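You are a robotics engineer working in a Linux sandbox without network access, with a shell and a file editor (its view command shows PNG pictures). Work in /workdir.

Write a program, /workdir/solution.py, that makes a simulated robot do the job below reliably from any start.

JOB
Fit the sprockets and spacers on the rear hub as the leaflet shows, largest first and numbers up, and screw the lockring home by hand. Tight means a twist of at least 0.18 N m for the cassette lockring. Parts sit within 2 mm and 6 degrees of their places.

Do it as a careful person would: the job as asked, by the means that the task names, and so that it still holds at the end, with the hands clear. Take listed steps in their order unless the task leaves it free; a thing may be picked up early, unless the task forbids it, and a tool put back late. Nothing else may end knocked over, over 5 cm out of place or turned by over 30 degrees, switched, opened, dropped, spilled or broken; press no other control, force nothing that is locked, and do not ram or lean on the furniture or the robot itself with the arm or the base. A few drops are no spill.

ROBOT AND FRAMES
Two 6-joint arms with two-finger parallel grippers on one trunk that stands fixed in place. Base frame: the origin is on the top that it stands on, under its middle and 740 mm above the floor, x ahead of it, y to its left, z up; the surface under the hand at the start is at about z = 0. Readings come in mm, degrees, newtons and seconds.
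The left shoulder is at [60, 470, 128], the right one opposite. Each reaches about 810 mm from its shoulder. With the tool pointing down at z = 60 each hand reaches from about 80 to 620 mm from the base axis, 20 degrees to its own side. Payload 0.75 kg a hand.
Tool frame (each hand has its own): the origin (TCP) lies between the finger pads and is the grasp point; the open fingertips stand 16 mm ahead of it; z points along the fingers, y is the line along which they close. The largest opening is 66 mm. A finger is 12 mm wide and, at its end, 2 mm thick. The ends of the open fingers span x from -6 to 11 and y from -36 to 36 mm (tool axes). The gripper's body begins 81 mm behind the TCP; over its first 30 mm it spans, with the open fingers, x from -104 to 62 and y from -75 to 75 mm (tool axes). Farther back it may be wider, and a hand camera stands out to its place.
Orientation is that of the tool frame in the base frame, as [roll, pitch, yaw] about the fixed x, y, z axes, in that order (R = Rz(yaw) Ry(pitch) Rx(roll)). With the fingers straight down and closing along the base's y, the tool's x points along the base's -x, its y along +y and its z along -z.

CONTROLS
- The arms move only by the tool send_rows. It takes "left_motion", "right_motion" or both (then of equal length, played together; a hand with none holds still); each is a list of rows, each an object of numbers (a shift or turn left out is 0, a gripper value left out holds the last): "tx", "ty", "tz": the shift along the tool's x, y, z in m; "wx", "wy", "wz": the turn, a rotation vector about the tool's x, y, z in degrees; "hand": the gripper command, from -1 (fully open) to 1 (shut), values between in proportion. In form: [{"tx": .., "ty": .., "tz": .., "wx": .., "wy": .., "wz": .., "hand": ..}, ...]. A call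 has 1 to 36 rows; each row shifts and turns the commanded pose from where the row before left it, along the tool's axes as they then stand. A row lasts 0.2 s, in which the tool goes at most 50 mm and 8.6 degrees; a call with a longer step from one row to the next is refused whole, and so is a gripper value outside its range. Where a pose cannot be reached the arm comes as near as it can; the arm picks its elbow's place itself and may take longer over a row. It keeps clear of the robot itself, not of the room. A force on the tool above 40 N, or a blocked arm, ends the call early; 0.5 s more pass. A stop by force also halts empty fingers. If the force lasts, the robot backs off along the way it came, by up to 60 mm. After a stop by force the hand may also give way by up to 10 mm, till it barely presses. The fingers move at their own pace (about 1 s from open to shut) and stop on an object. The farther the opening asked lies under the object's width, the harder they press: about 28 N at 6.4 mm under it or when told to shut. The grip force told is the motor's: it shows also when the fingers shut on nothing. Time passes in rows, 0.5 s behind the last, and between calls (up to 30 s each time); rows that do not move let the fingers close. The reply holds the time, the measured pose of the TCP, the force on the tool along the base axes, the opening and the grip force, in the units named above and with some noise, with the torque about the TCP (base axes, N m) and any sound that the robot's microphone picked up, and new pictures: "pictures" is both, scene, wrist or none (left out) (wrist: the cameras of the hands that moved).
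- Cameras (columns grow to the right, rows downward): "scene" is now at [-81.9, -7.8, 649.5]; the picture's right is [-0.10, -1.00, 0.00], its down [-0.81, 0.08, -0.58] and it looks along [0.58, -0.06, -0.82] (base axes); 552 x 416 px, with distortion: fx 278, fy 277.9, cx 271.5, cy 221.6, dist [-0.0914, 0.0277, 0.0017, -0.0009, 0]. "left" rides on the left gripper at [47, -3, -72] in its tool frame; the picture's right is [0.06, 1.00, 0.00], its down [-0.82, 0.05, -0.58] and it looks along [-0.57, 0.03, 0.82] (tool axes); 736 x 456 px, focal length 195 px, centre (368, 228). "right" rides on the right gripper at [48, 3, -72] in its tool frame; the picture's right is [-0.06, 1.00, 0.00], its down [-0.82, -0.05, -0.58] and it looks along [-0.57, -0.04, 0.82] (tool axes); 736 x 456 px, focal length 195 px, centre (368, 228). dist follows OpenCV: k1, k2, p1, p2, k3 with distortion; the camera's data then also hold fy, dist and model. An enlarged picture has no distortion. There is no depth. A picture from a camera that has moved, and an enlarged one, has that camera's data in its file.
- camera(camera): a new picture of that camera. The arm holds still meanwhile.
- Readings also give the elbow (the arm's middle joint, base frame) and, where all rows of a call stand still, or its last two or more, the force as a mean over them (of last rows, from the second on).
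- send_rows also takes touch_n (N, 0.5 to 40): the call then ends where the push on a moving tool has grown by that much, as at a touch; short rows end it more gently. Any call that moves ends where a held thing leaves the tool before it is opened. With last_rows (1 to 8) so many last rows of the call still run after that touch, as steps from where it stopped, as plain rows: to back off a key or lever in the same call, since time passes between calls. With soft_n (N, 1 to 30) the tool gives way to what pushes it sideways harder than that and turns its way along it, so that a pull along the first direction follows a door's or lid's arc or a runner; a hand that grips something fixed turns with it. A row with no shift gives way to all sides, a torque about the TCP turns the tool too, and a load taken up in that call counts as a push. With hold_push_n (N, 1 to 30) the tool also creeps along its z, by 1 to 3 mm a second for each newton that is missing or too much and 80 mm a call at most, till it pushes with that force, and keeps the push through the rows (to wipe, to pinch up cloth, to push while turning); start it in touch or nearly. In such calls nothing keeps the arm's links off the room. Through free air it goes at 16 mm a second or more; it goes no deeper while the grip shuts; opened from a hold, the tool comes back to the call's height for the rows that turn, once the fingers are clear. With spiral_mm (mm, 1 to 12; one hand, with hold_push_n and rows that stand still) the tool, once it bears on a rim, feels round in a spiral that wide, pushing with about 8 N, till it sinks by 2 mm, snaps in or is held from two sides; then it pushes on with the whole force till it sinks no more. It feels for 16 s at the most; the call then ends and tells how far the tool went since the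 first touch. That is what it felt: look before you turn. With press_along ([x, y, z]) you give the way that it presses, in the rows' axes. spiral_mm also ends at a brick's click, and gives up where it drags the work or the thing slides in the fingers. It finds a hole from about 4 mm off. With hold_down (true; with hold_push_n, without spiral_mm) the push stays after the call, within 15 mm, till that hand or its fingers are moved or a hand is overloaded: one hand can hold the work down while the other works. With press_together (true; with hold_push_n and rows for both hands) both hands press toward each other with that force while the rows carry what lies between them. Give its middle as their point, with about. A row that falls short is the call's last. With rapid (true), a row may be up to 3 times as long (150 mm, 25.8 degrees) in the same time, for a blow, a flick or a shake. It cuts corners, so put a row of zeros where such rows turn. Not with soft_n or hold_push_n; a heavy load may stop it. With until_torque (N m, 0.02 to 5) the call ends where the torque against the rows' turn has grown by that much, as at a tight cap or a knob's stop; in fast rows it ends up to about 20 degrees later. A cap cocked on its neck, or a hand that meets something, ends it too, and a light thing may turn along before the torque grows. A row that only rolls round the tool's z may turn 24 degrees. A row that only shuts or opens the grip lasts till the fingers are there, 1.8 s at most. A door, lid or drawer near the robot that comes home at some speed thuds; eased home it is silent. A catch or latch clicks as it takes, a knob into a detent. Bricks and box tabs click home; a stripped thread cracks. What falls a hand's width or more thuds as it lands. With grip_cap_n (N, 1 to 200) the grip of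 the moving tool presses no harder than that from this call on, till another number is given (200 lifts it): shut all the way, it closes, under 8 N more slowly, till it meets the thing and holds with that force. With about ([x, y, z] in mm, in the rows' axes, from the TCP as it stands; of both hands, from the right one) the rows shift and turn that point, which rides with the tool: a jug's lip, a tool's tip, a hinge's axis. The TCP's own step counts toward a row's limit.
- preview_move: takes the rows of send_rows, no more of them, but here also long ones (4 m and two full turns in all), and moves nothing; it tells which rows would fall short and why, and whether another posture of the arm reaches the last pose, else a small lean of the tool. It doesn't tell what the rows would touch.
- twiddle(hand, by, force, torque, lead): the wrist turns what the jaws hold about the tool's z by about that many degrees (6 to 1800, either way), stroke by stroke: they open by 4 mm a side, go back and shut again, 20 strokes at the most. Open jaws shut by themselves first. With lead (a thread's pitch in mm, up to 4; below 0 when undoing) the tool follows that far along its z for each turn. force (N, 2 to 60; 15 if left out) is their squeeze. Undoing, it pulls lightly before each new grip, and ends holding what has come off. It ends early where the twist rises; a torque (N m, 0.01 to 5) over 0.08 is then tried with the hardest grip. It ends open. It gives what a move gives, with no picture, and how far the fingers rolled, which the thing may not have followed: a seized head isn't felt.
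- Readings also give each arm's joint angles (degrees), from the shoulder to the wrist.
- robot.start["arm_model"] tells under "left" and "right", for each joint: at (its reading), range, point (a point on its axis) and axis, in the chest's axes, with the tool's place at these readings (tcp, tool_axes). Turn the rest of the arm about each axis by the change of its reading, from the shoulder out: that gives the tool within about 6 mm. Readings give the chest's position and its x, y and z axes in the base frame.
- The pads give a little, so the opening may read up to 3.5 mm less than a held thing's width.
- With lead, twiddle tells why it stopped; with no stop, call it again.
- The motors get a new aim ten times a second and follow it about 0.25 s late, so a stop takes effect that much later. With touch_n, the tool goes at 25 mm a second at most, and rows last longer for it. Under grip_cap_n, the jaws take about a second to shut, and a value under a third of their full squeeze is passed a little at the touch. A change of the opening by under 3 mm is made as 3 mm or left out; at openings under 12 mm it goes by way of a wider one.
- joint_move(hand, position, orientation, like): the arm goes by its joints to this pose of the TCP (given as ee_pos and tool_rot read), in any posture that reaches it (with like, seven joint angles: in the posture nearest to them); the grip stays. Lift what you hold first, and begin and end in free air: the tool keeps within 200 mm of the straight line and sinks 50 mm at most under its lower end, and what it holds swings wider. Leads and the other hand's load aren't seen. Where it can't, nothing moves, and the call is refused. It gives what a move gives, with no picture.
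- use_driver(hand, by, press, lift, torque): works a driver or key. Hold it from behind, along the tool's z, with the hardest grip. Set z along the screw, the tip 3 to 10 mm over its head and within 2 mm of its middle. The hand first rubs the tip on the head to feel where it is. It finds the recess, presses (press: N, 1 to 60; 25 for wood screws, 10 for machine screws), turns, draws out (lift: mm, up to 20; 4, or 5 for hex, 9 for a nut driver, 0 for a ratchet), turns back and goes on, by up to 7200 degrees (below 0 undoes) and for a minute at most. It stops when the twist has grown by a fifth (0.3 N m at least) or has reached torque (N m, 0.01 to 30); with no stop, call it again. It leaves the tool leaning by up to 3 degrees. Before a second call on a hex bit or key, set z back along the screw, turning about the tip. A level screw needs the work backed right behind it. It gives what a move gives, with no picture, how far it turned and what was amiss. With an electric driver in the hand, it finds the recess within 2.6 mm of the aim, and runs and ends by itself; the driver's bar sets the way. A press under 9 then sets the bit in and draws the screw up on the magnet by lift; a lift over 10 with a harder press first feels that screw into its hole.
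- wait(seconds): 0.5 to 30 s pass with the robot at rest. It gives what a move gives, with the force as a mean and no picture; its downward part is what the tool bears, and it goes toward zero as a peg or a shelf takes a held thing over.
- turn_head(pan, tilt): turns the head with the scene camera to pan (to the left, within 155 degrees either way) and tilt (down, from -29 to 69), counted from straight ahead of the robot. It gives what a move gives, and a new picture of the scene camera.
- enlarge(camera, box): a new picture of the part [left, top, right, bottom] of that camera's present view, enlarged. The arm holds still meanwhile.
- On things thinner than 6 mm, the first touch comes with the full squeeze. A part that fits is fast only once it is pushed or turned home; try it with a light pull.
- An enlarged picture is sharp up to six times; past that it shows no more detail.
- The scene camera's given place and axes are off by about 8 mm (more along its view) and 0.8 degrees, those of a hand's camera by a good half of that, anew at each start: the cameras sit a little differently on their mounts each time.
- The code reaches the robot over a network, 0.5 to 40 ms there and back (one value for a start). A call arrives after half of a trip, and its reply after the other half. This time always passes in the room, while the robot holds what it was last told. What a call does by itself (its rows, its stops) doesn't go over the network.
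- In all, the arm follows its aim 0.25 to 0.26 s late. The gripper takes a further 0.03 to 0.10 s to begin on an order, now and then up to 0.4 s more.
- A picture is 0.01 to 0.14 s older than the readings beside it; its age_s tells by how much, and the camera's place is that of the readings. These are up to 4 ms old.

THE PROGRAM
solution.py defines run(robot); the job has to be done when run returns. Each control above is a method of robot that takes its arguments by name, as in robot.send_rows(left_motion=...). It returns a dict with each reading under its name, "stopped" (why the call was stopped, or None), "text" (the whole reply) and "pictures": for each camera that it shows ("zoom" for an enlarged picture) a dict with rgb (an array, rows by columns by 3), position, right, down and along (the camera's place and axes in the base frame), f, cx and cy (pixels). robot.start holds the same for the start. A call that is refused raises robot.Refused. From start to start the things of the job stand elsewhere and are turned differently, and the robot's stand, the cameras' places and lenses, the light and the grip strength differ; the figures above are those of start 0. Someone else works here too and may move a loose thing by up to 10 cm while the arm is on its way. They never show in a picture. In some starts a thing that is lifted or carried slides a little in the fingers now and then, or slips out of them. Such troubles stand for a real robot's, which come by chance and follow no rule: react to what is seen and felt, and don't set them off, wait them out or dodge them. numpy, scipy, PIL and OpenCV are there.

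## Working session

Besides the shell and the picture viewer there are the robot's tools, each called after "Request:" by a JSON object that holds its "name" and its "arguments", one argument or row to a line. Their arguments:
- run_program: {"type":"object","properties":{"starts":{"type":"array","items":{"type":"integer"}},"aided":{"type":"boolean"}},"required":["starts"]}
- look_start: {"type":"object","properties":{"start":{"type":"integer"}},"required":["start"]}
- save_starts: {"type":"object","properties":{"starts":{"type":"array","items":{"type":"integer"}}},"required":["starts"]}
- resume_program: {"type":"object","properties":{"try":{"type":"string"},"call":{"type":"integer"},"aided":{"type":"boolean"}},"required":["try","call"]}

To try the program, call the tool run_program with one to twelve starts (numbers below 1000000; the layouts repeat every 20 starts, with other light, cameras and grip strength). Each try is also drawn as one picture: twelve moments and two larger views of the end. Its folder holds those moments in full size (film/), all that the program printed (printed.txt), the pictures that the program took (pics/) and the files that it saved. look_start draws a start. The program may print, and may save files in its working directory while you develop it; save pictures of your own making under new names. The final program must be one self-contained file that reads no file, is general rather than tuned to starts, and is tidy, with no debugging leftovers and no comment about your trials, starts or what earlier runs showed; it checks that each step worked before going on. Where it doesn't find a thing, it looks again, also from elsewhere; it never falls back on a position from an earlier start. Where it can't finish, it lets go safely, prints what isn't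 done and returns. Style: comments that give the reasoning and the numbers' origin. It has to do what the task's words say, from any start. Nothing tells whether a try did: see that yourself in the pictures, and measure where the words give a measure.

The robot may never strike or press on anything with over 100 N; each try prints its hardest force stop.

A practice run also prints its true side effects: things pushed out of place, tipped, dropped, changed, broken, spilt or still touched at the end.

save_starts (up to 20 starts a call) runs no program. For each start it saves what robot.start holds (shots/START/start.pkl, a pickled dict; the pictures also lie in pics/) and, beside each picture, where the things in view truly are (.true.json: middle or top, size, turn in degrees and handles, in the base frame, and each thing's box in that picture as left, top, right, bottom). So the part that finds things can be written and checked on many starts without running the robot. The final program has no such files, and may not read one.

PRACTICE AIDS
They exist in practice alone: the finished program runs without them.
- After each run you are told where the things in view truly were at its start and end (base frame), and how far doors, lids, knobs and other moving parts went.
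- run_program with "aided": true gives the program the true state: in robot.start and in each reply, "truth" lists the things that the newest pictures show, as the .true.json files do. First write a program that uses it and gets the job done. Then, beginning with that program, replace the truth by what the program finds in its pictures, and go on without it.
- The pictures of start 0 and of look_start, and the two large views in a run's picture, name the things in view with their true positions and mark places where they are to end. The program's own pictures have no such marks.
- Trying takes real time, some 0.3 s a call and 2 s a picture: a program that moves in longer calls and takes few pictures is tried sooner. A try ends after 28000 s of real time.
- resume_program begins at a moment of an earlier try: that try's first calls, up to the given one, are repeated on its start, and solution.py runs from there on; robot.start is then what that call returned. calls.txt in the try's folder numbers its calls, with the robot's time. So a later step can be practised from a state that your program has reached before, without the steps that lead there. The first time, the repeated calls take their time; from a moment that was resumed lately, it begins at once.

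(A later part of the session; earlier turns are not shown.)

View /tmp/a.png

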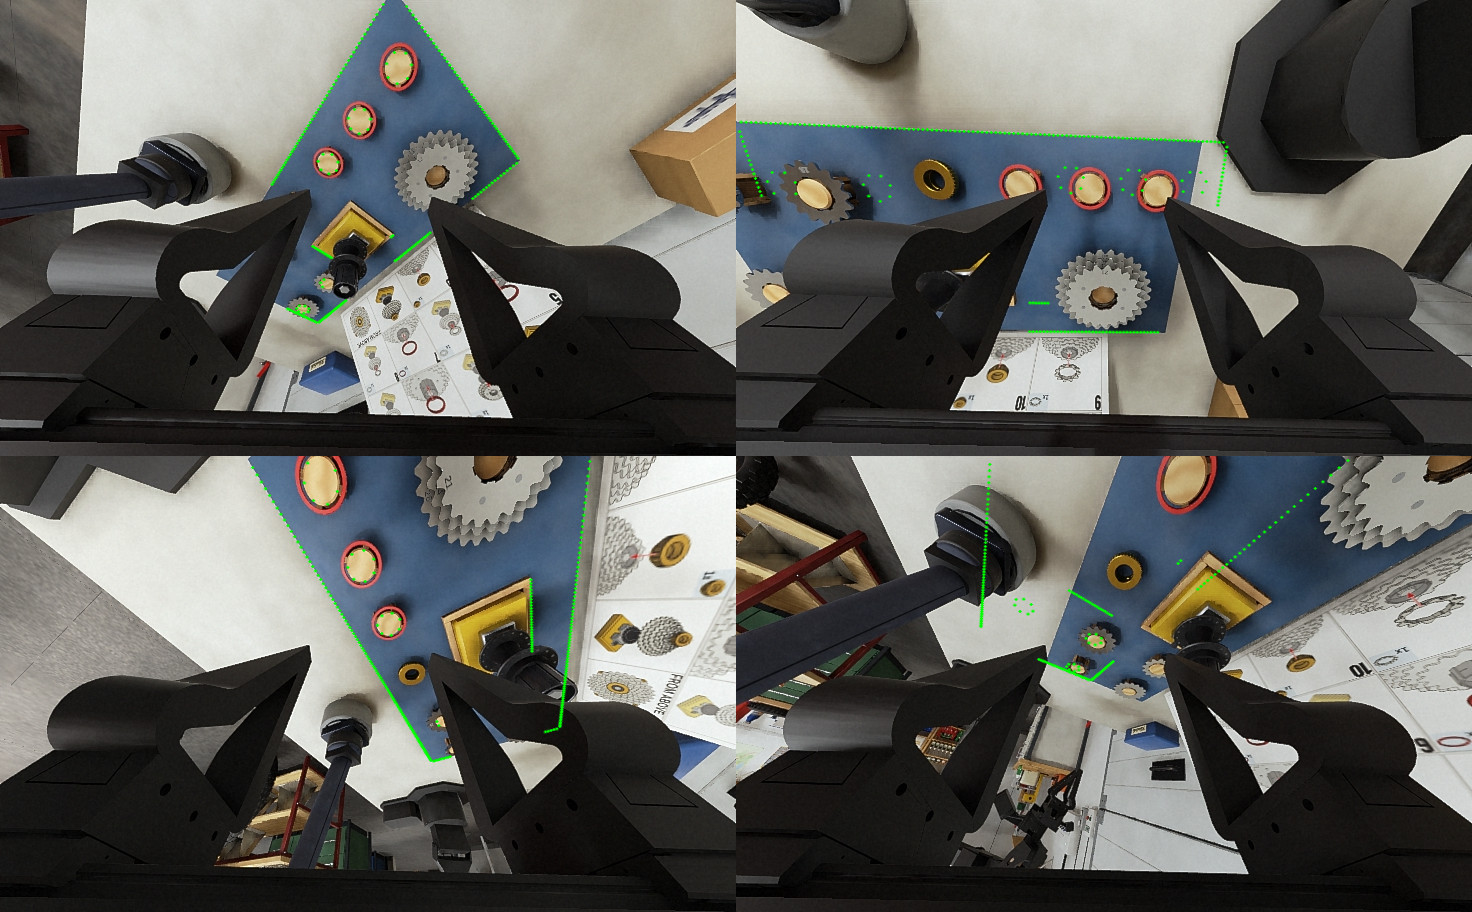

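```bash
cd /workdir && wc -l src/*.py && cat src/h_job.py
```

```text
   83 src/a_geom.py
  206 src/b_vision.py
  300 src/c_arm.py
   99 src/d_models.py
  129 src/e_cal.py
  207 src/f_parts.py
  197 src/g_see.py
  812 src/h_job.py
 2033 total


# ---------------------------------------------------------------------------
# The job
# ---------------------------------------------------------------------------

class Failure(Exception):
    """The job cannot be finished."""


# A held ring waits so far short of a post's axis, beside it and above it, tilted by so many degrees.
POISED = (-2.8, 0, 9, 7)


def steps(corners, counts):
    """The rows of a path through these corners, with so many rows from each to the next."""
    corners = np.array(corners, float)
    return np.vstack([np.linspace(a, b, n + 1)[1:] for a, b, n in zip(corners, corners[1:], counts)])


def take(arm, part, grip, heading):
    """Come down on the part and shut the fingers."""
    def at(ahead, above):
        return grip.at(part.pose, heading, ahead, above)
    if grip.wedged:
        settle(arm, at(7, 22), 1.0, 3)
        settle(arm, at(7, 0), 1.2, 1.2)
        arm.through([at(ahead, 0) for ahead in np.linspace(6, -2.5, 8)])
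    else:
        settle(arm, at(0, 11), 1.0, 3)
        settle(arm, at(0, 0), 1.2, 1.0)
    arm.grip(0)
    hold = Hold(grip, part.pose, heading)
    hold.ring = inverse(arm.tool()) @ part.pose
    return hold


class Job:
    def __init__(self, robot):
        self.robot = robot
        self.arms = {side: Arm(robot, side) for side in ("right", "left")}
        self.arm = None  # the one at work
        self.parts = cassette()
        self.hub = flat_pose(*HUB_PLACE, HUB_TOP)
        self.board = None  # its pose in the base frame
        self.before = None  # a picture of it from before the part in hand was touched
        self.twist = 0.0  # the last reading of the twist on the lockring, in N m

    def use(self, side):
        """Go on with this arm, the other one standing aside."""
        if self.arm and self.arm.side != side:
            park(self.arm)
        self.arm = self.arms.get(side)

    def sides(self, preferred):
        return sorted(self.arms, key=lambda side: side != preferred)

    def others(self, part):
        return [other for other in self.parts if other is not part]

    def relief(self, part):
        return Relief(self.others(part), self.board)

    # Finding things

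    def scene(self):
        """A picture of the table with both arms out of the way."""
        self.use(None)
        return self.robot.camera(camera="scene")["pictures"]["scene"]

    def survey(self, picture=None):
        """Find the board with the head's camera, then calibrate both hands against it."""
        for pan, tilt in ((0, 55), (0, 45), (25, 55), (-25, 55), (0, 65)):
            picture = picture or self.robot.turn_head(pan=pan, tilt=tilt)["pictures"]["scene"]
            merit, board = find_board(picture)
            picture = None
            # The board scores 0.6 to 0.9, as the arms hide more or less of it.
            if merit < 0.45:
                continue
            for arm in self.arms.values():
                arm.board = board
                park(arm, False)
            known = []
            for arm in self.arms.values():
                known.append(calibrate(arm))
                park(arm)
            if all(known):
                self.arm, self.board = None, board
                return
        raise Failure("the work board is not found")

    def find(self, part):
        """See where a part is: first where it should be, then all over the board and round it."""
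        if part.pose[2, 3] > 100:
            found = apart(part.pose, self.hub) < 60 and self.look_on_hub(part)
        elif apart(part.pose, part.home) < 15:
            found = self.look_at_home(part)
        else:
            found = self.search(part, part.pose[:2, 3], 15)
        if found:
            return
        picture = self.scene()
        merit, board = find_board(picture)
        if merit > 0.45 and (apart(board, self.board) > 12 or abs(yaw_of(board) - yaw_of(self.board)) > 5 * DEG):
            self.survey(picture)  # the board itself has been shifted
            if self.look_at_home(part):
                return
        # Where the head's camera sees a change, and within the 10 cm by which someone may have moved the part.
        # Then everywhere, for that camera does not see behind the hub or under other parts.
        places = [(place, 33) for place in changes(self.before, picture, self.board, part)]
        places.insert(1, (part.home[:2, 3], 105))
        sweep = [np.array([x, y]) for x in (-80, 70) for y in (-220, -110, 0, 110, 220)]
        places += [(place, 84) for place in sorted(sweep, key=lambda place: np.linalg.norm(place - part.pose[:2, 3]))]
        if not any(self.search(part, place, span) for place, span in places):
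            raise Failure("the %s is not found" % part.name)

    def hover(self, part, place):
        """Look at a place from just over it, with the hand set to take the part there."""
        self.use(part.side)
        place = flat_pose(*place[:3, 3], yaw_of(part.pose))
        heading, _ = self.headings(self.arm, part, place)
        travel(self.arm, part.grip.at(place, heading, 0, 28), hand=hand_for(part.grip.open))
        return self.arm.look_at(apply(place, UP * part.thickness), part.reach + 12)

    def look_at_home(self, part):
        view = self.hover(part, part.home)
        fit = see_at_home(view, part)
        note(view, part.shape, fit, 'located')  # dbg
        if fit.share > 0.62:
            if part.fetches:
                fit, part.flipped = see_side(view, part, fit)
            part.pose = flat_pose(*fit.pose[:2, 3], part.home[2, 3] - part.boss * part.flipped, yaw_of(fit.pose))
            return True
        poses = scattered(part.home, spread((5, 5, 2), (7, 7, 0)), 4000) @ part.home
        return self.accept(part, view, see_anyhow(view, part, poses))

    def look_on_hub(self, part):
        """Look for the part on the hub, from close by and then from high above."""
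        return (self.shows_on_hub(part, self.hover(part, self.hub))
                or self.overlook(self.hub[:2, 3], part.side)
                and self.shows_on_hub(part, self.arm.look_at(self.hub[:3, 3], part.reach + 12)))

    def shows_on_hub(self, part, view):
        self.hub = see_hub(view, self.hub)
        fit = see_on_hub(view, part, self.hub)
        note(view, part.shape, fit, 'SEATED', part.seat)  # dbg
        # Seated, a sprocket stands steel on steel and may show only 40 % of its outline; a wrong fit finds
        # 10 to 20.  Any other part shows over 70 %, unless it hangs askew.
        faint = part.teeth and fit.pose[2, 3] < part.seat + 2
        if fit.share < (0.4 if faint else 0.7) and self.accept(part, view, see_hanging(view, part, self.hub)):
            return True
        if fit.share < (0.27 if faint else 0.5):
            return False
        part.pose = fit.pose
        return True

    def accept(self, part, view, fit):
        """Take the part to be where a fit puts it, if it shows plainly there and is not one of its likes."""
        flipped = part.flipped
        if fit.share > 0.35 and fit.pose[2, 3] < 100:
            fit, flipped = see_side(view, part, fit)
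        note(view, part.shape, fit, 'anyhow', flipped, truth(part))  # dbg
        mistaken = any(np.linalg.norm((fit.pose - other.pose)[:3, 3]) < (2.5 if apart(other.pose, self.hub) < 5 else 12)
                       for other in self.others(part))
        if fit.share < 0.5 or mistaken or not -6 - part.boss < fit.pose[2, 3] < HUB_TOP + 15:
            return False
        part.pose, part.flipped = fit.pose, flipped
        return True

    def overlook(self, place, preferred):
        """Bring a hand's camera high over a place, or as near to that as an arm gets.  True if one does."""
        for share, side in itertools.product((1, 0.8, 0.6), self.sides(preferred)):
            arm = self.arms[side]

            def poses(heading):
                # Leaning this little, the camera sees what is right below it clear of the fingers.
                axes = hand_axes(heading, 10 * DEG, True)
                return [pose(np.r_[share * place, 285] - axes @ arm.mount[:3, 3], axes)]
            try:
                heading = heading_for(arm, poses, azimuth(arm, place) if share == 1 else np.arctan2(*place[::-1]))
                if Relief([], self.board).clearance(*poses(heading), 66) > 0:
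                    self.use(side)
                    travel(arm, *poses(heading), hand=-1.0)
                    return True
            except Trouble:
                pass
        return False

    def search(self, part, place, span):
        """Look for the part within `span` mm of a place."""
        own = part.side if abs(place[1]) < 60 else "left" if place[1] > 0 else "right"
        if not self.overlook(place, own):
            return False
        relief = self.relief(part)
        ground = np.r_[place, min(relief.under(place), RIB_TOP)]
        if apply(inverse(self.arm.tool() @ self.arm.seat()), ground)[2] < 60:
            return False
        view = self.arm.look_at(ground, span + part.reach + 10)
        ROBOT.note('overview', cam=view.camera, place=place, span=span, board=self.board, part=part.name, truth=truth(part), others=[p.pose for p in self.parts], hidden=view.hidden > 0)  # dbg
        stacks = resting_poses(part, place, span, relief)
        poses = np.vstack(stacks)
        merit = np.concatenate([view.score(part.rough, stack, 3.2 * view.scale(ground)) for stack in stacks])
        for other in self.others(part):
            merit[apart(poses, other.pose) < 9] = -np.inf
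        for _ in range(2):
            best = poses[merit.argmax()]
            near = apart(poses, best) < 12
            view = self.arm.look_at(best[:3, 3], part.reach + 15)
            if self.accept(part, view, see_anyhow(view, part, poses[near])):
                return True
            merit[near] = -np.inf
        return False

    # Taking and leaving

    def headings(self, arm, part, place):
        """The hand's headings for taking the part at a place and for putting it on the hub."""
        grip = part.grip

        def at_place(heading):
            return [grip.at(place, heading), aloft(grip.at(place, heading))]

        def at_hub(heading):
            hold = Hold(grip, np.eye(4), heading)
            return [hold.over(self.hub, 0, 0, -7, 0), hold.over(self.hub, 0, 0, 24, 9)]
        on_hub = apart(place, self.hub) < 15
        if isinstance(part, Lockring):
            # On the hub the wrist is near one end of its range, so that a whole stroke lies ahead.
            # On the mat, at -40 degrees, the cassette stands in a corner of the gripper's cross.
            second = azimuth(arm, HUB_PLACE) + 75 * DEG
            return second if on_hub else heading_for(arm, at_place, -40 * DEG), second
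        # The arm gives most evenly when it slides the part at this angle to its own plane.
        preferred = azimuth(arm, HUB_PLACE) + arm.sign * 36 * DEG
        if part.teeth:
            turned = yaw_of(place)
            second = heading_for(arm, lambda heading: at_place(heading + turned) + at_hub(heading), preferred)
            return second + turned, second
        second = heading_for(arm, at_hub, preferred)
        # At -8 degrees the fingers pass between the ribs that carry a spacer.
        return second if on_hub else heading_for(arm, at_place, -8 * DEG), second

    def ready(self, part):
        """Change to an arm that can take the part in its proper grip.  Returns its headings, or None if none can."""
        near = min(apart(part.pose, self.hub), apart(part.pose, part.home)) < 7
        if near and tilt_of(part.pose) < 12 * DEG and not part.flipped:
            for side in self.sides(part.side):
                try:
                    headings = self.headings(self.arms[side], part, part.pose)
                except Trouble:
                    continue
                self.use(side)
                return headings
        return None

    def watch(self, part):
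        """See that the part is still in the fingers, and how it lies there."""
        arm, hold = self.arm, part.hold
        if not hold.holds(arm):
            raise Trouble("the fingers are not holding the %s" % part.name)
        guess = arm.tool() @ hold.ring
        view = arm.look_at(guess[:3, 3], part.reach + 8)
        fit = see_in_hand(view, part, guess, arm.tool() @ pose(hold.grip.pad))
        note(view, part.shape, fit, 'held', 'moved', twist_between(guess, fit.pose) / spread(1, 1), arm.opening)  # dbg
        if fit.share > 0.45:
            spin = 0.0 if part.teeth else yaw_of(inverse(fit.pose) @ guess)
            hold.ring = inverse(arm.tool()) @ fit.pose @ flat_pose(0, 0, 0, spin)
        return view

    def pick(self, part, heading, fussy):
        """Take the part in its proper grip and lift it.  A doubtful grip is given up before lifting."""
        arm, grip = self.arm, part.grip
        travel(arm, grip.at(part.pose, heading, 0, 28), hand=hand_for(grip.open))
        part.hold = take(arm, part, grip, heading)
        self.watch(part)
        slip = inverse(part.hold.meant) @ part.hold.ring
        log('   grip: depth %.1f tilt %.1f' % (slip[2, 3], tilt_of(slip) / DEG), arm.opening)  # dbg
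        # A wedged part squirts out where the fingers have shut more than 0.7 mm farther.
        if grip.wedged and arm.opening < grip.width - 0.7:
            raise Trouble("the %s is not wedged deep enough" % part.name)
        if fussy and not grip.wedged and not (grip.play[0] < slip[2, 3] < grip.play[1] and tilt_of(slip) < 5 * DEG):
            raise Trouble("the %s sits badly in the fingers" % part.name)
        if part.pose[2, 3] > 100:
            self.lift_off(part)
        else:
            arm.move(raised(arm.tool(), 25), 10)
        rise(arm)
        self.watch(part)
        if fussy and not grip.wedged and (inverse(part.hold.meant) @ part.hold.ring)[2, 3] < grip.play[0] - 1:
            raise Trouble("the %s has slid down in the fingers" % part.name)

    def let_go(self, part):
        arm, hold = self.arm, part.hold
        part.pose, part.hold = arm.tool() @ hold.ring, None
        arm.relax()
        hold.grip.release(arm, 25)
        if hold.grip.wedged:
            # The fingers cannot open any wider, so it may have stayed wedged between them.
            guess = arm.tool() @ hold.ring
            fit = Fit([(arm.look_at(guess[:3, 3], part.reach + 8), part.shape)], guess, spread(3, 6), REACHES)
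            log('  wedged still? %.2f' % fit.share)  # dbg
            if fit.share > 0.5:
                part.hold = hold
                arm.grip(0)
                raise Trouble("the %s sticks in the fingers" % part.name)

    def rests(self, part, relief):
        """Where the part can be set down: on its peg or in its place, or else on a free patch of the mat."""
        patch = np.vstack([circle(radius, 0, 24).points for radius in (part.reach + 3, part.reach / 2)])
< truncated lines 319-532 >
..._ in range(2):
            if part.teeth and abs(y) > 0.9 and z > -1.5:
                across = np.clip(across - y, -3, 3)
                x, y, z = press([(POISED[0], across, 5, 7), (POISED[0], across, -4, 7)], [5, 6])
        # Friction holds the part 2 to 4 mm behind the command, so each push makes up for the last.
        for tilt in (7, 6, 4.5, 3, 1.5):
            if z < -2.5 or x > 1.5:
                break
            ahead = min(ahead + max(0.6 - x, 0.8), 6.5)
            across = np.clip(across - 1.2 * (y - np.clip(y, -0.4, 0.4)), -3, 3)
            x, y, z = press([(ahead, across, -4, tilt)], [6 if tilt == 7 else 4])
        depth = -7
        for stir in (1, 2.5, 1.5):
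            x, y = np.clip((x, y), -1, 1)
            x, y, z = press([(x + 1, y, depth + 1, 0), (x, y + stir, depth + 0.5, 0), (x - stir, y, depth, 0),
                             (x, y - stir, depth, 0), (x, y, depth, 0)], [4, 3, 3, 3, 2])
            if z < -2.5:
                break
            # The joints' friction may take up most of the push.  A part held by its wall bears no more.
            if arm.force[2] < 7 and not hold.grip.side:
                depth -= 4

    def thread(self, part, heading):
        """Get the held part over the top of the hub."""
        arm, hold = self.arm, part.hold

        def post():
            return part.post(self.hub[:3, 3], heading - hold.bearing)
        travel(arm, hold.over(post(), POISED[0], 0, 24, POISED[3]))
        for _ in range(5):
            log('  attempt ')  # dbg
            arm.move(hold.over(post(), *POISED), 5)
            self.hub = see_hub(self.watch(part), self.hub)
            self.slide_on(part, post())
            self.watch(part)
            where = hold.against(post(), arm.tool())
            if where[2, 3] < -1.7:
                log('  on', fmt(where))  # dbg
                return
            if hold.grip.side and tilt_of(where) > 3.5 * DEG and np.linalg.norm(where[:2, 3]) < 1.5:
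                log('  cocked', fmt(where))  # dbg
                return  # it is cocked on the hub; pulling would strip it from the fingers, pressing frees it
            self.lift_off(part)
            # A part that has slid up in the fingers cannot go on, for they stand on the parts below.
            slip = inverse(hold.meant) @ hold.ring
            if tilt_of(slip) > 15 * DEG or (slip[2, 3] > hold.grip.play[1] + 1 and not hold.grip.wedged):
                break
        arm.move(raised(arm.tool(), 10), 10)
        raise Trouble("the %s does not go on" % part.name)

    def lift_off(self, part):
        """Lift the held part off the hub, rocking it if it has caught there.

        The hand is sent 12 mm ahead at a time.  That pulls with some 18 N, and the loose vise weighs 25.
        """
        arm, hold, rocks = self.arm, part.hold, [0, 2, 3]
        while rocks:
            start = arm.tool() @ hold.ring
            arm.through([raised(start, 12 * t) @ pose(axes=turn(np.r_[polar(rocks[0] * DEG, 12 * t), 0]))
                         @ inverse(hold.ring) for t in np.linspace(0.1, 1, 10)])
            self.watch(part)
            height = (arm.tool() @ hold.ring)[2, 3]
            if height < start[2, 3] + 3:
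                rocks.pop(0)
            elif height > HUB_TOP + 3:
                return
        raise Trouble("the %s sticks on the hub" % part.name)

    def press_home(self, part, depth):
        """Press down a part that hangs on the hub, with a fingertip on its high side and one opposite.

        The hand is sent `depth` mm past the touch and stirs the part meanwhile.
        """
        self.use("left" if apply(self.board, self.hub[:3, 3])[1] >= 0 else "right")
        arm = self.arm
        opening = np.clip(2 * part.radius - 12, 36.5, 62)
        grip = Grip((-4, 0, part.thickness), opening, 10)
        level = flat_pose(*self.hub[:2, 3], part.pose[2, 3])
        heading = azimuth(arm, HUB_PLACE)
        if tilt_of(part.pose) > 2 * DEG:
            heading += wrapped(np.arctan2(part.pose[1, 2], part.pose[0, 2]) + np.pi / 2 - heading, np.pi)
        heading = heading_for(arm, lambda way: [grip.at(level, way, 0, above) for above in (-depth, 30)], heading)
        travel(arm, grip.at(level, heading, 0, 20), hand=hand_for(opening))
        settle(arm, grip.at(level, heading, 0, 10), 0.7, 3)
        corners = [(0, 0, 10, 0), (0, 0, 3 - depth, 0), (1.5, 0, 1 - depth, 5), (0, 1.5, 1 - depth, 0),
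                   (-1.5, 0, -depth, -5), (0, -1.5, -depth, 0), (0, 0, -depth, 0)]
        arm.through([grip.at(flat_pose(x, y, z) @ level, heading + twist * DEG)
                     for x, y, z, twist in steps(corners, [10, 3, 3, 3, 3, 2])])
        log('  pressed home', tips_of(arm.tool()), arm.force)  # dbg
        arm.move(raised(arm.tool(), 30), 10)

    def fit(self, part):
        """Get a sprocket or spacer onto its seat, from wherever it is."""
        self.before, presses = None, 0
        for attempt in range(14):
            log('== ' if attempt == 0 else '-- ', part.name, truth(part))  # dbg
            try:
                self.before = self.before or self.scene()
                self.find(part)
                on_hub, height = apart(part.pose, self.hub) < 3, part.pose[2, 3]
                if on_hub and height < part.seat + 2 and tilt_of(part.pose) < 4 * DEG:
                    # Its height shows to about a millimetre; a spacer takes up three.
                    if height < part.seat - 2.3:
                        raise Failure("a part is missing under the %s" % part.name)
                    part.pose = flat_pose(*self.hub[:2, 3], part.seat)
                    return
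                # On the splines it is only cocked and is pressed ever harder; on their top it may be out of line.
                if on_hub and presses < (3 if height < HUB_TOP - 6 else 1):
                    presses += 1
                    self.press_home(part, 5 + 3 * presses)
                    continue
                presses, headings = 0, self.ready(part)
                if headings:
                    self.pick(part, headings[0], attempt < 3)
                    self.thread(part, headings[1])
                    self.let_go(part)
                else:
                    self.fetch(part)
            except Trouble as trouble:
                log('TROUBLE', trouble)  # dbg
                print("Trying again: %s." % trouble)
                self.free(part)
        raise Failure("the %s does not get onto its seat" % part.name)

    # The lockring

    def poise_ring(self, ring, heading):
        """Bring the held lockring just over the thread."""
        arm, hold = self.arm, ring.hold
        post = flat_pose(*self.hub[:3, 3], heading - hold.bearing)
        travel(arm, hold.over(post, 0, 0, 6, 0))
        self.watch(ring)
        # The wrist turns it about its own axis, so it has to sit square in the fingers.
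        if tilt_of(inverse(hold.meant) @ hold.ring) > 5 * DEG:
            raise Trouble("the lockring has slid askew in the fingers")
        # Its height matters little, and far out the elbow slips by 5 mm at a time.
        settle(arm, hold.over(post, 0, 0, 6, 0), 0.5, 4.5)

    def start_ring(self, ring, heading):
        """Press the held lockring down and stir it, so that it centres in the thread."""
        arm, hold = self.arm, ring.hold
        post = flat_pose(*self.hub[:3, 3], heading - hold.bearing)
        self.watch(ring)
        height = hold.against(post, arm.tool())[2, 3]
        corners = [(0, 0, height), (0, 0, -4), (1.5, 0, -5), (0, 1.5, -5), (-1.5, 0, -5), (0, -1.5, -5), (0, 0, -5)]
        arm.through([hold.over(post, *row, 0) for row in steps(corners, [14, 2, 2, 2, 2, 2])])
        log('  down ', fmt(hold.against(post, arm.tool())), arm.force)  # dbg

    def check_grip(self, width):
        """Fingers that slip round the lockring for long, or pull at it, walk off it and then shut farther."""
        if abs(self.arm.opening - width) > 1.2:
            raise Trouble("the fingers have slid off the lockring")

    def unsnag(self, width, limit):
        """Pressed down, the lockring may snag short of home.  Eased back and pulled with some 7 N, it passes."""
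        arm = self.arm
        arm.roll(6, 2)
        start = arm.tool()
        for lift in (3, 5, 7, 9):
            arm.through([raised(start, lift)])
            log('  pull  ', lift, arm.force, tips_of(arm.tool()))  # dbg
            if arm.force[2] < -7:
                break
        self.check_grip(width)
        # The pull must end before the fingers slip round, or they slide off upward.  A stop ends it.
        if not arm.roll(-np.clip((arm.q[5] - limit) / DEG, 12, 50), 1.5, until_torque=0.15):
            arm.relax()
        log('  passed', '%.0f' % ((arm.q[5] - limit) / DEG - 155), arm.reply['stopped'], arm.force, tips_of(arm.tool()))  # dbg

    def strain(self, width, limit):
        """Turn on in small steps, the wrist no farther than `limit`.  True once three have been tight."""
        arm, strained = self.arm, 0
        for _ in range(12):
            if strained == 3 or arm.q[5] < limit:
                break
            self.check_grip(width)
            if arm.roll(-4, 1, rest=3):
                raise Trouble("the hand was stopped while tightening")
            # The reading includes the wrist's own friction, under 0.1 N m, on top of the 0.18 N m asked for.
            self.twist = arm.reply[arm.side + "_moment"][2]
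            strained += self.twist > 0.28
            log('  tight ', '%.0f' % ((arm.q[5] - limit) / DEG - 155), arm.reply['left_moment'], arm.force, arm.opening)  # dbg
        return strained == 3

    def stroke(self, ring):
        """Turn the held lockring clockwise as far as it goes, let go and turn back.  True if it stood firm."""
        arm, firm = self.arm, False
        start, width = arm.q[5], arm.opening
        if arm.roll(-160, 5, until_torque=0.15):
            log('  stop   ', '%.0f' % ((arm.q[5] - start) / DEG), arm.force, arm.reply['left_moment'], arm.opening)  # dbg
            self.check_grip(width)
            self.unsnag(width, start - 155 * DEG)
            firm = self.strain(width, start - 155 * DEG)
        log('  turned ', '%.0f' % ((arm.q[5] - start) / DEG), arm.force, arm.reply['left_moment'], arm.opening)  # dbg
        ring.pose, ring.hold = flat_pose(*(arm.tool() @ ring.hold.ring)[:3, 3]), None
        arm.relax()
        arm.grip(54)
        if tips_of(arm.tool())[2] < HUB_TOP:
            arm.move(raised(arm.tool(), 6), 10)
        arm.roll((start - arm.aim[5]) / DEG, 20)
        return firm

    def regrip(self, ring, heading):
        """Take hold of the lockring where it stands on the hub."""
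        arm = self.arm
        goal = ring.grip.at(ring.pose, heading)
        if stride(twist_between(arm.tool(), goal)) > 25 or apart(arm.tool(), goal) > 5:
            travel(arm, raised(goal, 6), hand=hand_for(54))
        settle(arm, goal, 1.0, 1.4)
        # The fingertips have to be above the collared sprocket's top, and well under the lockring's.
        log('  grip ', tips_of(arm.tool()))  # dbg
        if not ring.seat + 7 < tips_of(arm.tool())[2] < ring.pose[2, 3] + ring.thickness - 2.4:
            raise Trouble("the fingers do not get level with the lockring")
        arm.grip(0)
        ring.hold = Hold(ring.grip, ring.pose, heading)
        if abs(arm.opening - ring.grip.width) > 2:
            raise Trouble("the fingers have missed the lockring")

    def lock(self, ring):
        """Screw the lockring home.  A stroke of 160 degrees takes it 0.47 mm down; it has some 5 mm to go."""
        self.before, firm, starts, in_view = None, 0, 0, False
        for attempt in range(60):
            log('== ' if attempt == 0 else '-- ', ring.name, truth(ring))  # dbg
            try:
                self.before = self.before or self.scene()
                if not (in_view and self.see_ring(ring)):
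                    self.find(ring)
                in_view, height = False, ring.pose[2, 3]
                on_hub = apart(ring.pose, self.hub) < 3 and height < HUB_TOP + 1.5 and tilt_of(ring.pose) < 6 * DEG
                # A snag feels like home, so the ring has to stand firm in two grips running.
                if firm == 2:
                    if on_hub and height < ring.seat + 2:
                        return
                    raise Failure("the lockring has gone tight before it is home")
                if on_hub:
                    ring.pose = flat_pose(*ring.pose[:3, 3])
                headings = self.ready(ring)
                if not headings:
                    self.fetch(ring)
                    continue
                if on_hub:
                    self.regrip(ring, headings[1])
                else:
                    self.pick(ring, headings[0], attempt < 3)
                    self.poise_ring(ring, headings[1])
                # The thread takes hold about 1 mm under the hub's top.  Until the ring is plainly past that,
                # it is pressed in for every stroke; after three in vain it is lifted and set on afresh.
                if not on_hub or height > HUB_TOP - 1.5:
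                    starts = starts + 1 if on_hub else 1
                    if starts > 3:
                        starts = 1
                        self.lift_off(ring)
                        self.poise_ring(ring, headings[1])
                    self.start_ring(ring, headings[1])
                firm = firm + 1 if self.stroke(ring) else 0
                in_view = True
            except Trouble as trouble:
                log('TROUBLE', trouble)  # dbg
                print("Trying again: %s." % trouble)
                self.free(ring)
        raise Failure("the lockring does not get tight")

    def see_ring(self, ring):
        """See the lockring from where a stroke has left the hand."""
        view = self.arm.look_at(self.hub[:3, 3], 35)
        self.hub = see_hub(view, self.hub)
        fit = see_on_hub(view, ring, self.hub)
        note(view, ring.shape, fit, 'ring')  # dbg
        if fit.share > 0.45:
            ring.pose = fit.pose
        return fit.share > 0.45


def run(robot):
    job = Job(robot)
    todo = list(job.parts)
    try:
        job.survey(robot.start["pictures"]["scene"])
        while todo:
            (job.lock if isinstance(todo[0], Lockring) else job.fit)(todo[0])
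            todo.pop(0)
        print("All parts are fitted.  The lockring stood firm at a twist reading of %.2f N m." % job.twist)
    except (Failure, Trouble, robot.Refused) as reason:
        print("Not finished: %s.  Still to be fitted: %s." % (reason, ", ".join(part.name for part in todo)))
        log('FAILED', reason); LINES.append('FAILED %s' % reason)  # dbg
    try:
        if todo and todo[0].hold:
            job.free(todo[0])
        job.use(None)
    except (Failure, Trouble) as reason:
        print("The hand is not clear of the work: %s." % reason)
```

```bash
cd /workdir && sed -n 315,535p src/h_job.py
```

```text
    def rest_for(part, arm, hold, relief, places, margin):
        """The first pose at these places that the hand can bring the part to, with `margin` mm and degrees to spare."""
        for place, heading in itertools.product(places, sorted(range(-188, 172, 30), key=abs)):
            post = flat_pose(*place, heading * DEG - hold.bearing)
            if part.teeth and place[2] == PEG_TOP:
                if heading != -8:
                    continue
                post = flat_pose(*place)
            tool = hold.over(post, 0, 0, 3, 0)
            if (relief.clearance(tool, hold.grip.open) > margin - 3
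                    and reaches(arm, [tool, aloft(hold.over(post, 0, 0, 0, 7))], margin * DEG)):
                return post
        return None

    def put_back(self, part):
        """Set the held part down in its own place, or as near to that as this hand can."""
        arm, hold, relief = self.arm, part.hold, self.relief(part)
        own, *free = self.rests(part, relief)
        # It may have swung too far in the fingers to be levelled; setting it down then swings it back.
        as_seen, as_meant = hold.ring, pose(hold.ring[:3, 3], hold.meant[:3, :3])
        for places, hold.ring in itertools.product(([own], free), (as_seen, as_meant)):
            post = self.rest_for(part, arm, hold, relief, places, 1)
            if post is not None:
                break
        else:
            hold.ring = as_seen
            raise Trouble("the %s cannot be set down" % part.name)
        travel(arm, hold.over(post, 0, 0, 25, 0))
        if hold.ring is as_seen:
            self.watch(part)
        # Upside down, its rim is its lowest part.  Where a finger is in the bore, that may be lower still.
        lowest = part.boss * part.flipped
        if hold.grip.side:
            lowest = min(lowest, (inverse(hold.ring) @ np.r_[hold.grip.pad, 1])[2])
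        if post[2, 3] < PEG_TOP:
            arm.move(hold.over(post, 0, 0, 6 - lowest, 0), 5)
            arm.through([hold.over(post, 0, 0, above - lowest, 0) for above in np.linspace(5, -2, 6)])
        elif hold.grip.side and not isinstance(part, Cluster):
            # That finger would stand on the peg; the bore is 4 mm wider and drops over it by itself.
            settle(arm, hold.over(post, 0, 0, 1 - lowest, 0), 0.7, 1.0)
        else:
            post = raised(post, -lowest)
            arm.move(hold.over(post, *POISED), 5)
            self.slide_on(part, post)
        log('  put back', fmt(post), fmt(hold.against(post, arm.tool())))  # dbg
        self.let_go(part)

    def stray_grip(self, part):
        """The arm, grip and heading that clear the surroundings best, and if may be let the part be brought home."""
        relief = self.relief(part)

        def merit(grip, heading):
            clear = min(relief.clearance(grip.at(part.pose, heading, 0, above), grip.open) for above in (0, 10, 25))
            tool = grip.at(part.pose, heading)
            lean = tilt_of(tool @ pose(axes=np.diag([1, -1, -1])))
            failed = sum(np.linalg.norm(tips_of(tool) - tips) < 15 for tips in part.fetches)
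            return min(clear, 1.0) - lean + 0.2 * grip.depth - 1.5 * failed if clear > -3.5 else -np.inf
        grips = part.stray_grips() + [part.grip] * bool(part.flipped and apart(part.pose, part.home) < 4)
        choices = [(merit(grip, heading), grip, heading) for grip in grips for heading in np.arange(0, 360, 15) * DEG]
        choices = sorted((choice for choice in choices if choice[0] > -np.inf), key=lambda choice: -choice[0])
        # A part that is to be turned over changes hands, so there the other hand goes first.
        sides = self.sides(part.side)[::-1 if part.flipped else 1]
        own = self.rests(part, relief)[:1]
        for homeward, (_, grip, heading), side in itertools.product((not part.flipped, False), choices, sides):
            arm, goals = self.arms[side], [grip.at(part.pose, heading), aloft(grip.at(part.pose, heading, 0, 30))]
            if reaches(arm, goals, 5 * DEG) and not (
                    homeward and self.rest_for(part, arm, Hold(grip, part.pose, heading), relief, own, 6) is None):
                log('  stray grip', side, fmt(grip.tool), 'heading %.0f' % (heading / DEG), homeward)  # dbg
                return arm, grip, heading
        raise Failure("the %s lies where the hand cannot take it" % part.name)

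    def meeting(self, part, taker):
        """Where the hand can hold the part on edge between the arms, and the taker's grip and heading there."""
        giver, hold, relief = self.arm, part.hold, self.relief(part)
        own = self.rests(part, relief)[:1]
        grips = [grip for grip in part.stray_grips() if grip.depth == max(grip.depth for grip in part.stray_grips())]
        choices = []
        for slope, spin in itertools.product((90, 60, 120), range(0, 360, 30)):
            axes = turn((-taker.sign * slope * DEG, 0, 0)) @ turn(UP * spin * DEG)
            ring = inverse(self.board) @ pose((300, 0, 300), axes)
            giving = ring @ inverse(hold.ring @ part.reversal())
            if not reaches(giver, [giving, pose(-60 * ring[:3, 2]) @ giving], 10 * DEG):
                continue
            for grip, heading in itertools.product(grips, np.arange(0, 360, 30) * DEG):
                taking = [grip.at(ring, heading, 0, above) for above in (0, 90)]
                gaps = np.linalg.norm(hold.grip.fingers(giving)[:, None] - grip.fingers(taking[0]), axis=-1)
                # A finger is 12 mm wide.
                if gaps.min() > 19 and reaches(taker, taking, 10 * DEG):
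                    choices.append((giving, grip, heading))
                    if self.rest_for(part, taker, Hold(grip, ring, heading), relief, own, 6) is not None:
                        return choices[-1]
            if len(choices) > 60:
                break
        if not choices:
            raise Trouble("the hands cannot meet")
        return choices[0]

    def turn_over(self, part):
        """Pass a part that is held upside down to the other hand, which takes it from its other side."""
        giver, given = self.arm, part.hold
        taker, = (arm for arm in self.arms.values() if arm is not giver)
        giving, grip, heading = self.meeting(part, taker)
        travel(giver, giving)
        self.watch(part)
        ring, idle = giver.tool() @ given.ring @ part.reversal(), (taker, grip)
        log('  meeting', fmt(ring), giver.q / DEG, fmt(grip.tool))  # dbg
        try:
            part.flipped = False
            travel(taker, grip.at(ring, heading, 0, 90), hand=hand_for(grip.open))
            taker.move(grip.at(ring, heading, 0, 35), 15)
            view = taker.look_at(ring[:3, 3], part.reach + 15)
            fit = see_in_hand(view, part, ring, ring)
            note(view, part.shape, fit, 'offered', twist_between(ring, fit.pose) / spread(1, 1), taker.q / DEG)  # dbg
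            # The cluttered room behind it spoils some of its edges.
            if fit.share < 0.3:
                raise Trouble("the other hand does not see the %s" % part.name)
            part.pose = see_side(view, part, fit)[0].pose
            taken = take(taker, part, grip, heading)
            log('  passed', taker.opening, taker.force, giver.force)  # dbg
            if not taken.holds(taker):
                raise Trouble("the other hand has missed the %s" % part.name)
            self.arm, part.hold, idle = taker, taken, (giver, given.grip)
            taken.taken_at = 0.0
        finally:
            part.flipped = self.arm is giver
            idle[1].release(idle[0], 60)
            park(idle[0])
        self.watch(part)

    def fetch(self, part):
        """Bring a part that has strayed back to its place, where it can be taken in the proper grip."""
        for _ in range(3):
            arm, grip, heading = self.stray_grip(part)
            self.use(arm.side)
            travel(arm, grip.at(part.pose, heading, 0, 30), hand=hand_for(grip.open))
            before = part.pose
            poses = scattered(before, spread(3, (10, 10, 0)), 4000) @ before
            view = arm.look_at(before[:3, 3], part.reach + 12)
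            if not self.accept(part, view, see_anyhow(view, part, poses)):
                raise Trouble("the %s is not where it seemed to be" % part.name)
            change = inverse(before) @ part.pose
            if np.linalg.norm(change[:3, 3]) < 4 and tilt_of(change) < 6 * DEG:
                break
        part.fetches.append(tips_of(grip.at(part.pose, heading)))
        part.hold = take(arm, part, grip, heading)
        log('  taken', arm.opening, arm.force, fmt(inverse(grip.at(part.pose, heading)) @ arm.tool()))  # dbg
        if part.pose[2, 3] > 100:
            self.lift_off(part)
        else:
            arm.move(grip.at(part.pose, heading, 0, 25), 10)
            self.watch(part)
        if part.flipped:
            self.turn_over(part)
        self.put_back(part)

    def free(self, part):
        """After a step has broken off, get the hand empty without letting the part fall, and rise."""
        for set_down in (self.take_back, self.take_back, self.lower, None):
            try:
                if part.hold and set_down and part.hold.holds(self.arm):
                    set_down(part)
                if part.hold:
                    self.let_go(part)
                if self.arm:
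                    rise(self.arm)
                return
            except Trouble as trouble:
                log('  free:', trouble)  # dbg
                print("Letting go another way: %s." % trouble)
        raise Failure("the hand does not come free")

    def take_back(self, part):
        """Put the held part back, unless it is not lifted yet or hangs on the hub."""
        self.watch(part)
        held = self.arm.tool() @ part.hold.ring
        hangs = apart(held, self.hub) < 3 and held[2, 3] < HUB_TOP + 2
        if held[2, 3] > part.hold.taken_at + 6 and not hangs:
            self.put_back(part)

    def lower(self, part):
        """Lower the held part to whatever is under it."""
        arm, relief = self.arm, self.relief(part)
        underside = apply(arm.tool() @ part.hold.ring, part.underside())
        gap = min(np.min(underside[:, 2] - relief.under(underside)), relief.clearance(arm.tool(), arm.opening))
        if gap > 2:
            arm.move(raised(arm.tool(), 1 - gap), 15)

    # Putting parts on the hub

    def slide_on(self, part, post):
        """Work the held part, poised over a post, down onto it.

        The bore has but tenths of a millimetre of play on the hub, less than the arm can aim for.
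        So the part comes down tilted and short of the axis, and is slid on until the low side of
        its bore nests against the post and it sinks.  Then it is levelled and stirred down.
        """
        arm, hold, command = self.arm, part.hold, POISED

        def press(corners, counts):
            nonlocal command
            arm.through([hold.over(post, *row) for row in steps([command] + corners, counts)])
            command = corners[-1]
            log('  press ', fmt(hold.against(post, arm.tool())), np.array(command), arm.force)  # dbg
            return hold.against(post, arm.tool())[:3, 3]
        x, y, z = press([(POISED[0], 0, -4, 7)], [7])
        ahead, across = -0.8, 0.0
        # Set down a millimetre to one side, a sprocket catches on the splines, so it is set down again.
        for _ in range(2):
            if part.teeth and abs(y) > 0.9 and z > -1.5:
                across = np.clip(across - y, -3, 3)
                x, y, z = press([(POISED[0], across, 5, 7), (POISED[0], across, -4, 7)], [5, 6])
        # Friction holds the part 2 to 4 mm behind the command, so each push makes up for the last.
        for tilt in (7, 6, 4.5, 3, 1.5):
            if z < -2.5 or x > 1.5:
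                break
            ahead = min(ahead + max(0.6 - x, 0.8), 6.5)
            across = np.clip(across - 1.2 * (y - np.clip(y, -0.4, 0.4)), -3, 3)
            x, y, z = press([(ahead, across, -4, tilt)], [6 if tilt == 7 else 4])
        depth = -7
        for stir in (1, 2.5, 1.5):
            x, y = np.clip((x, y), -1, 1)
```

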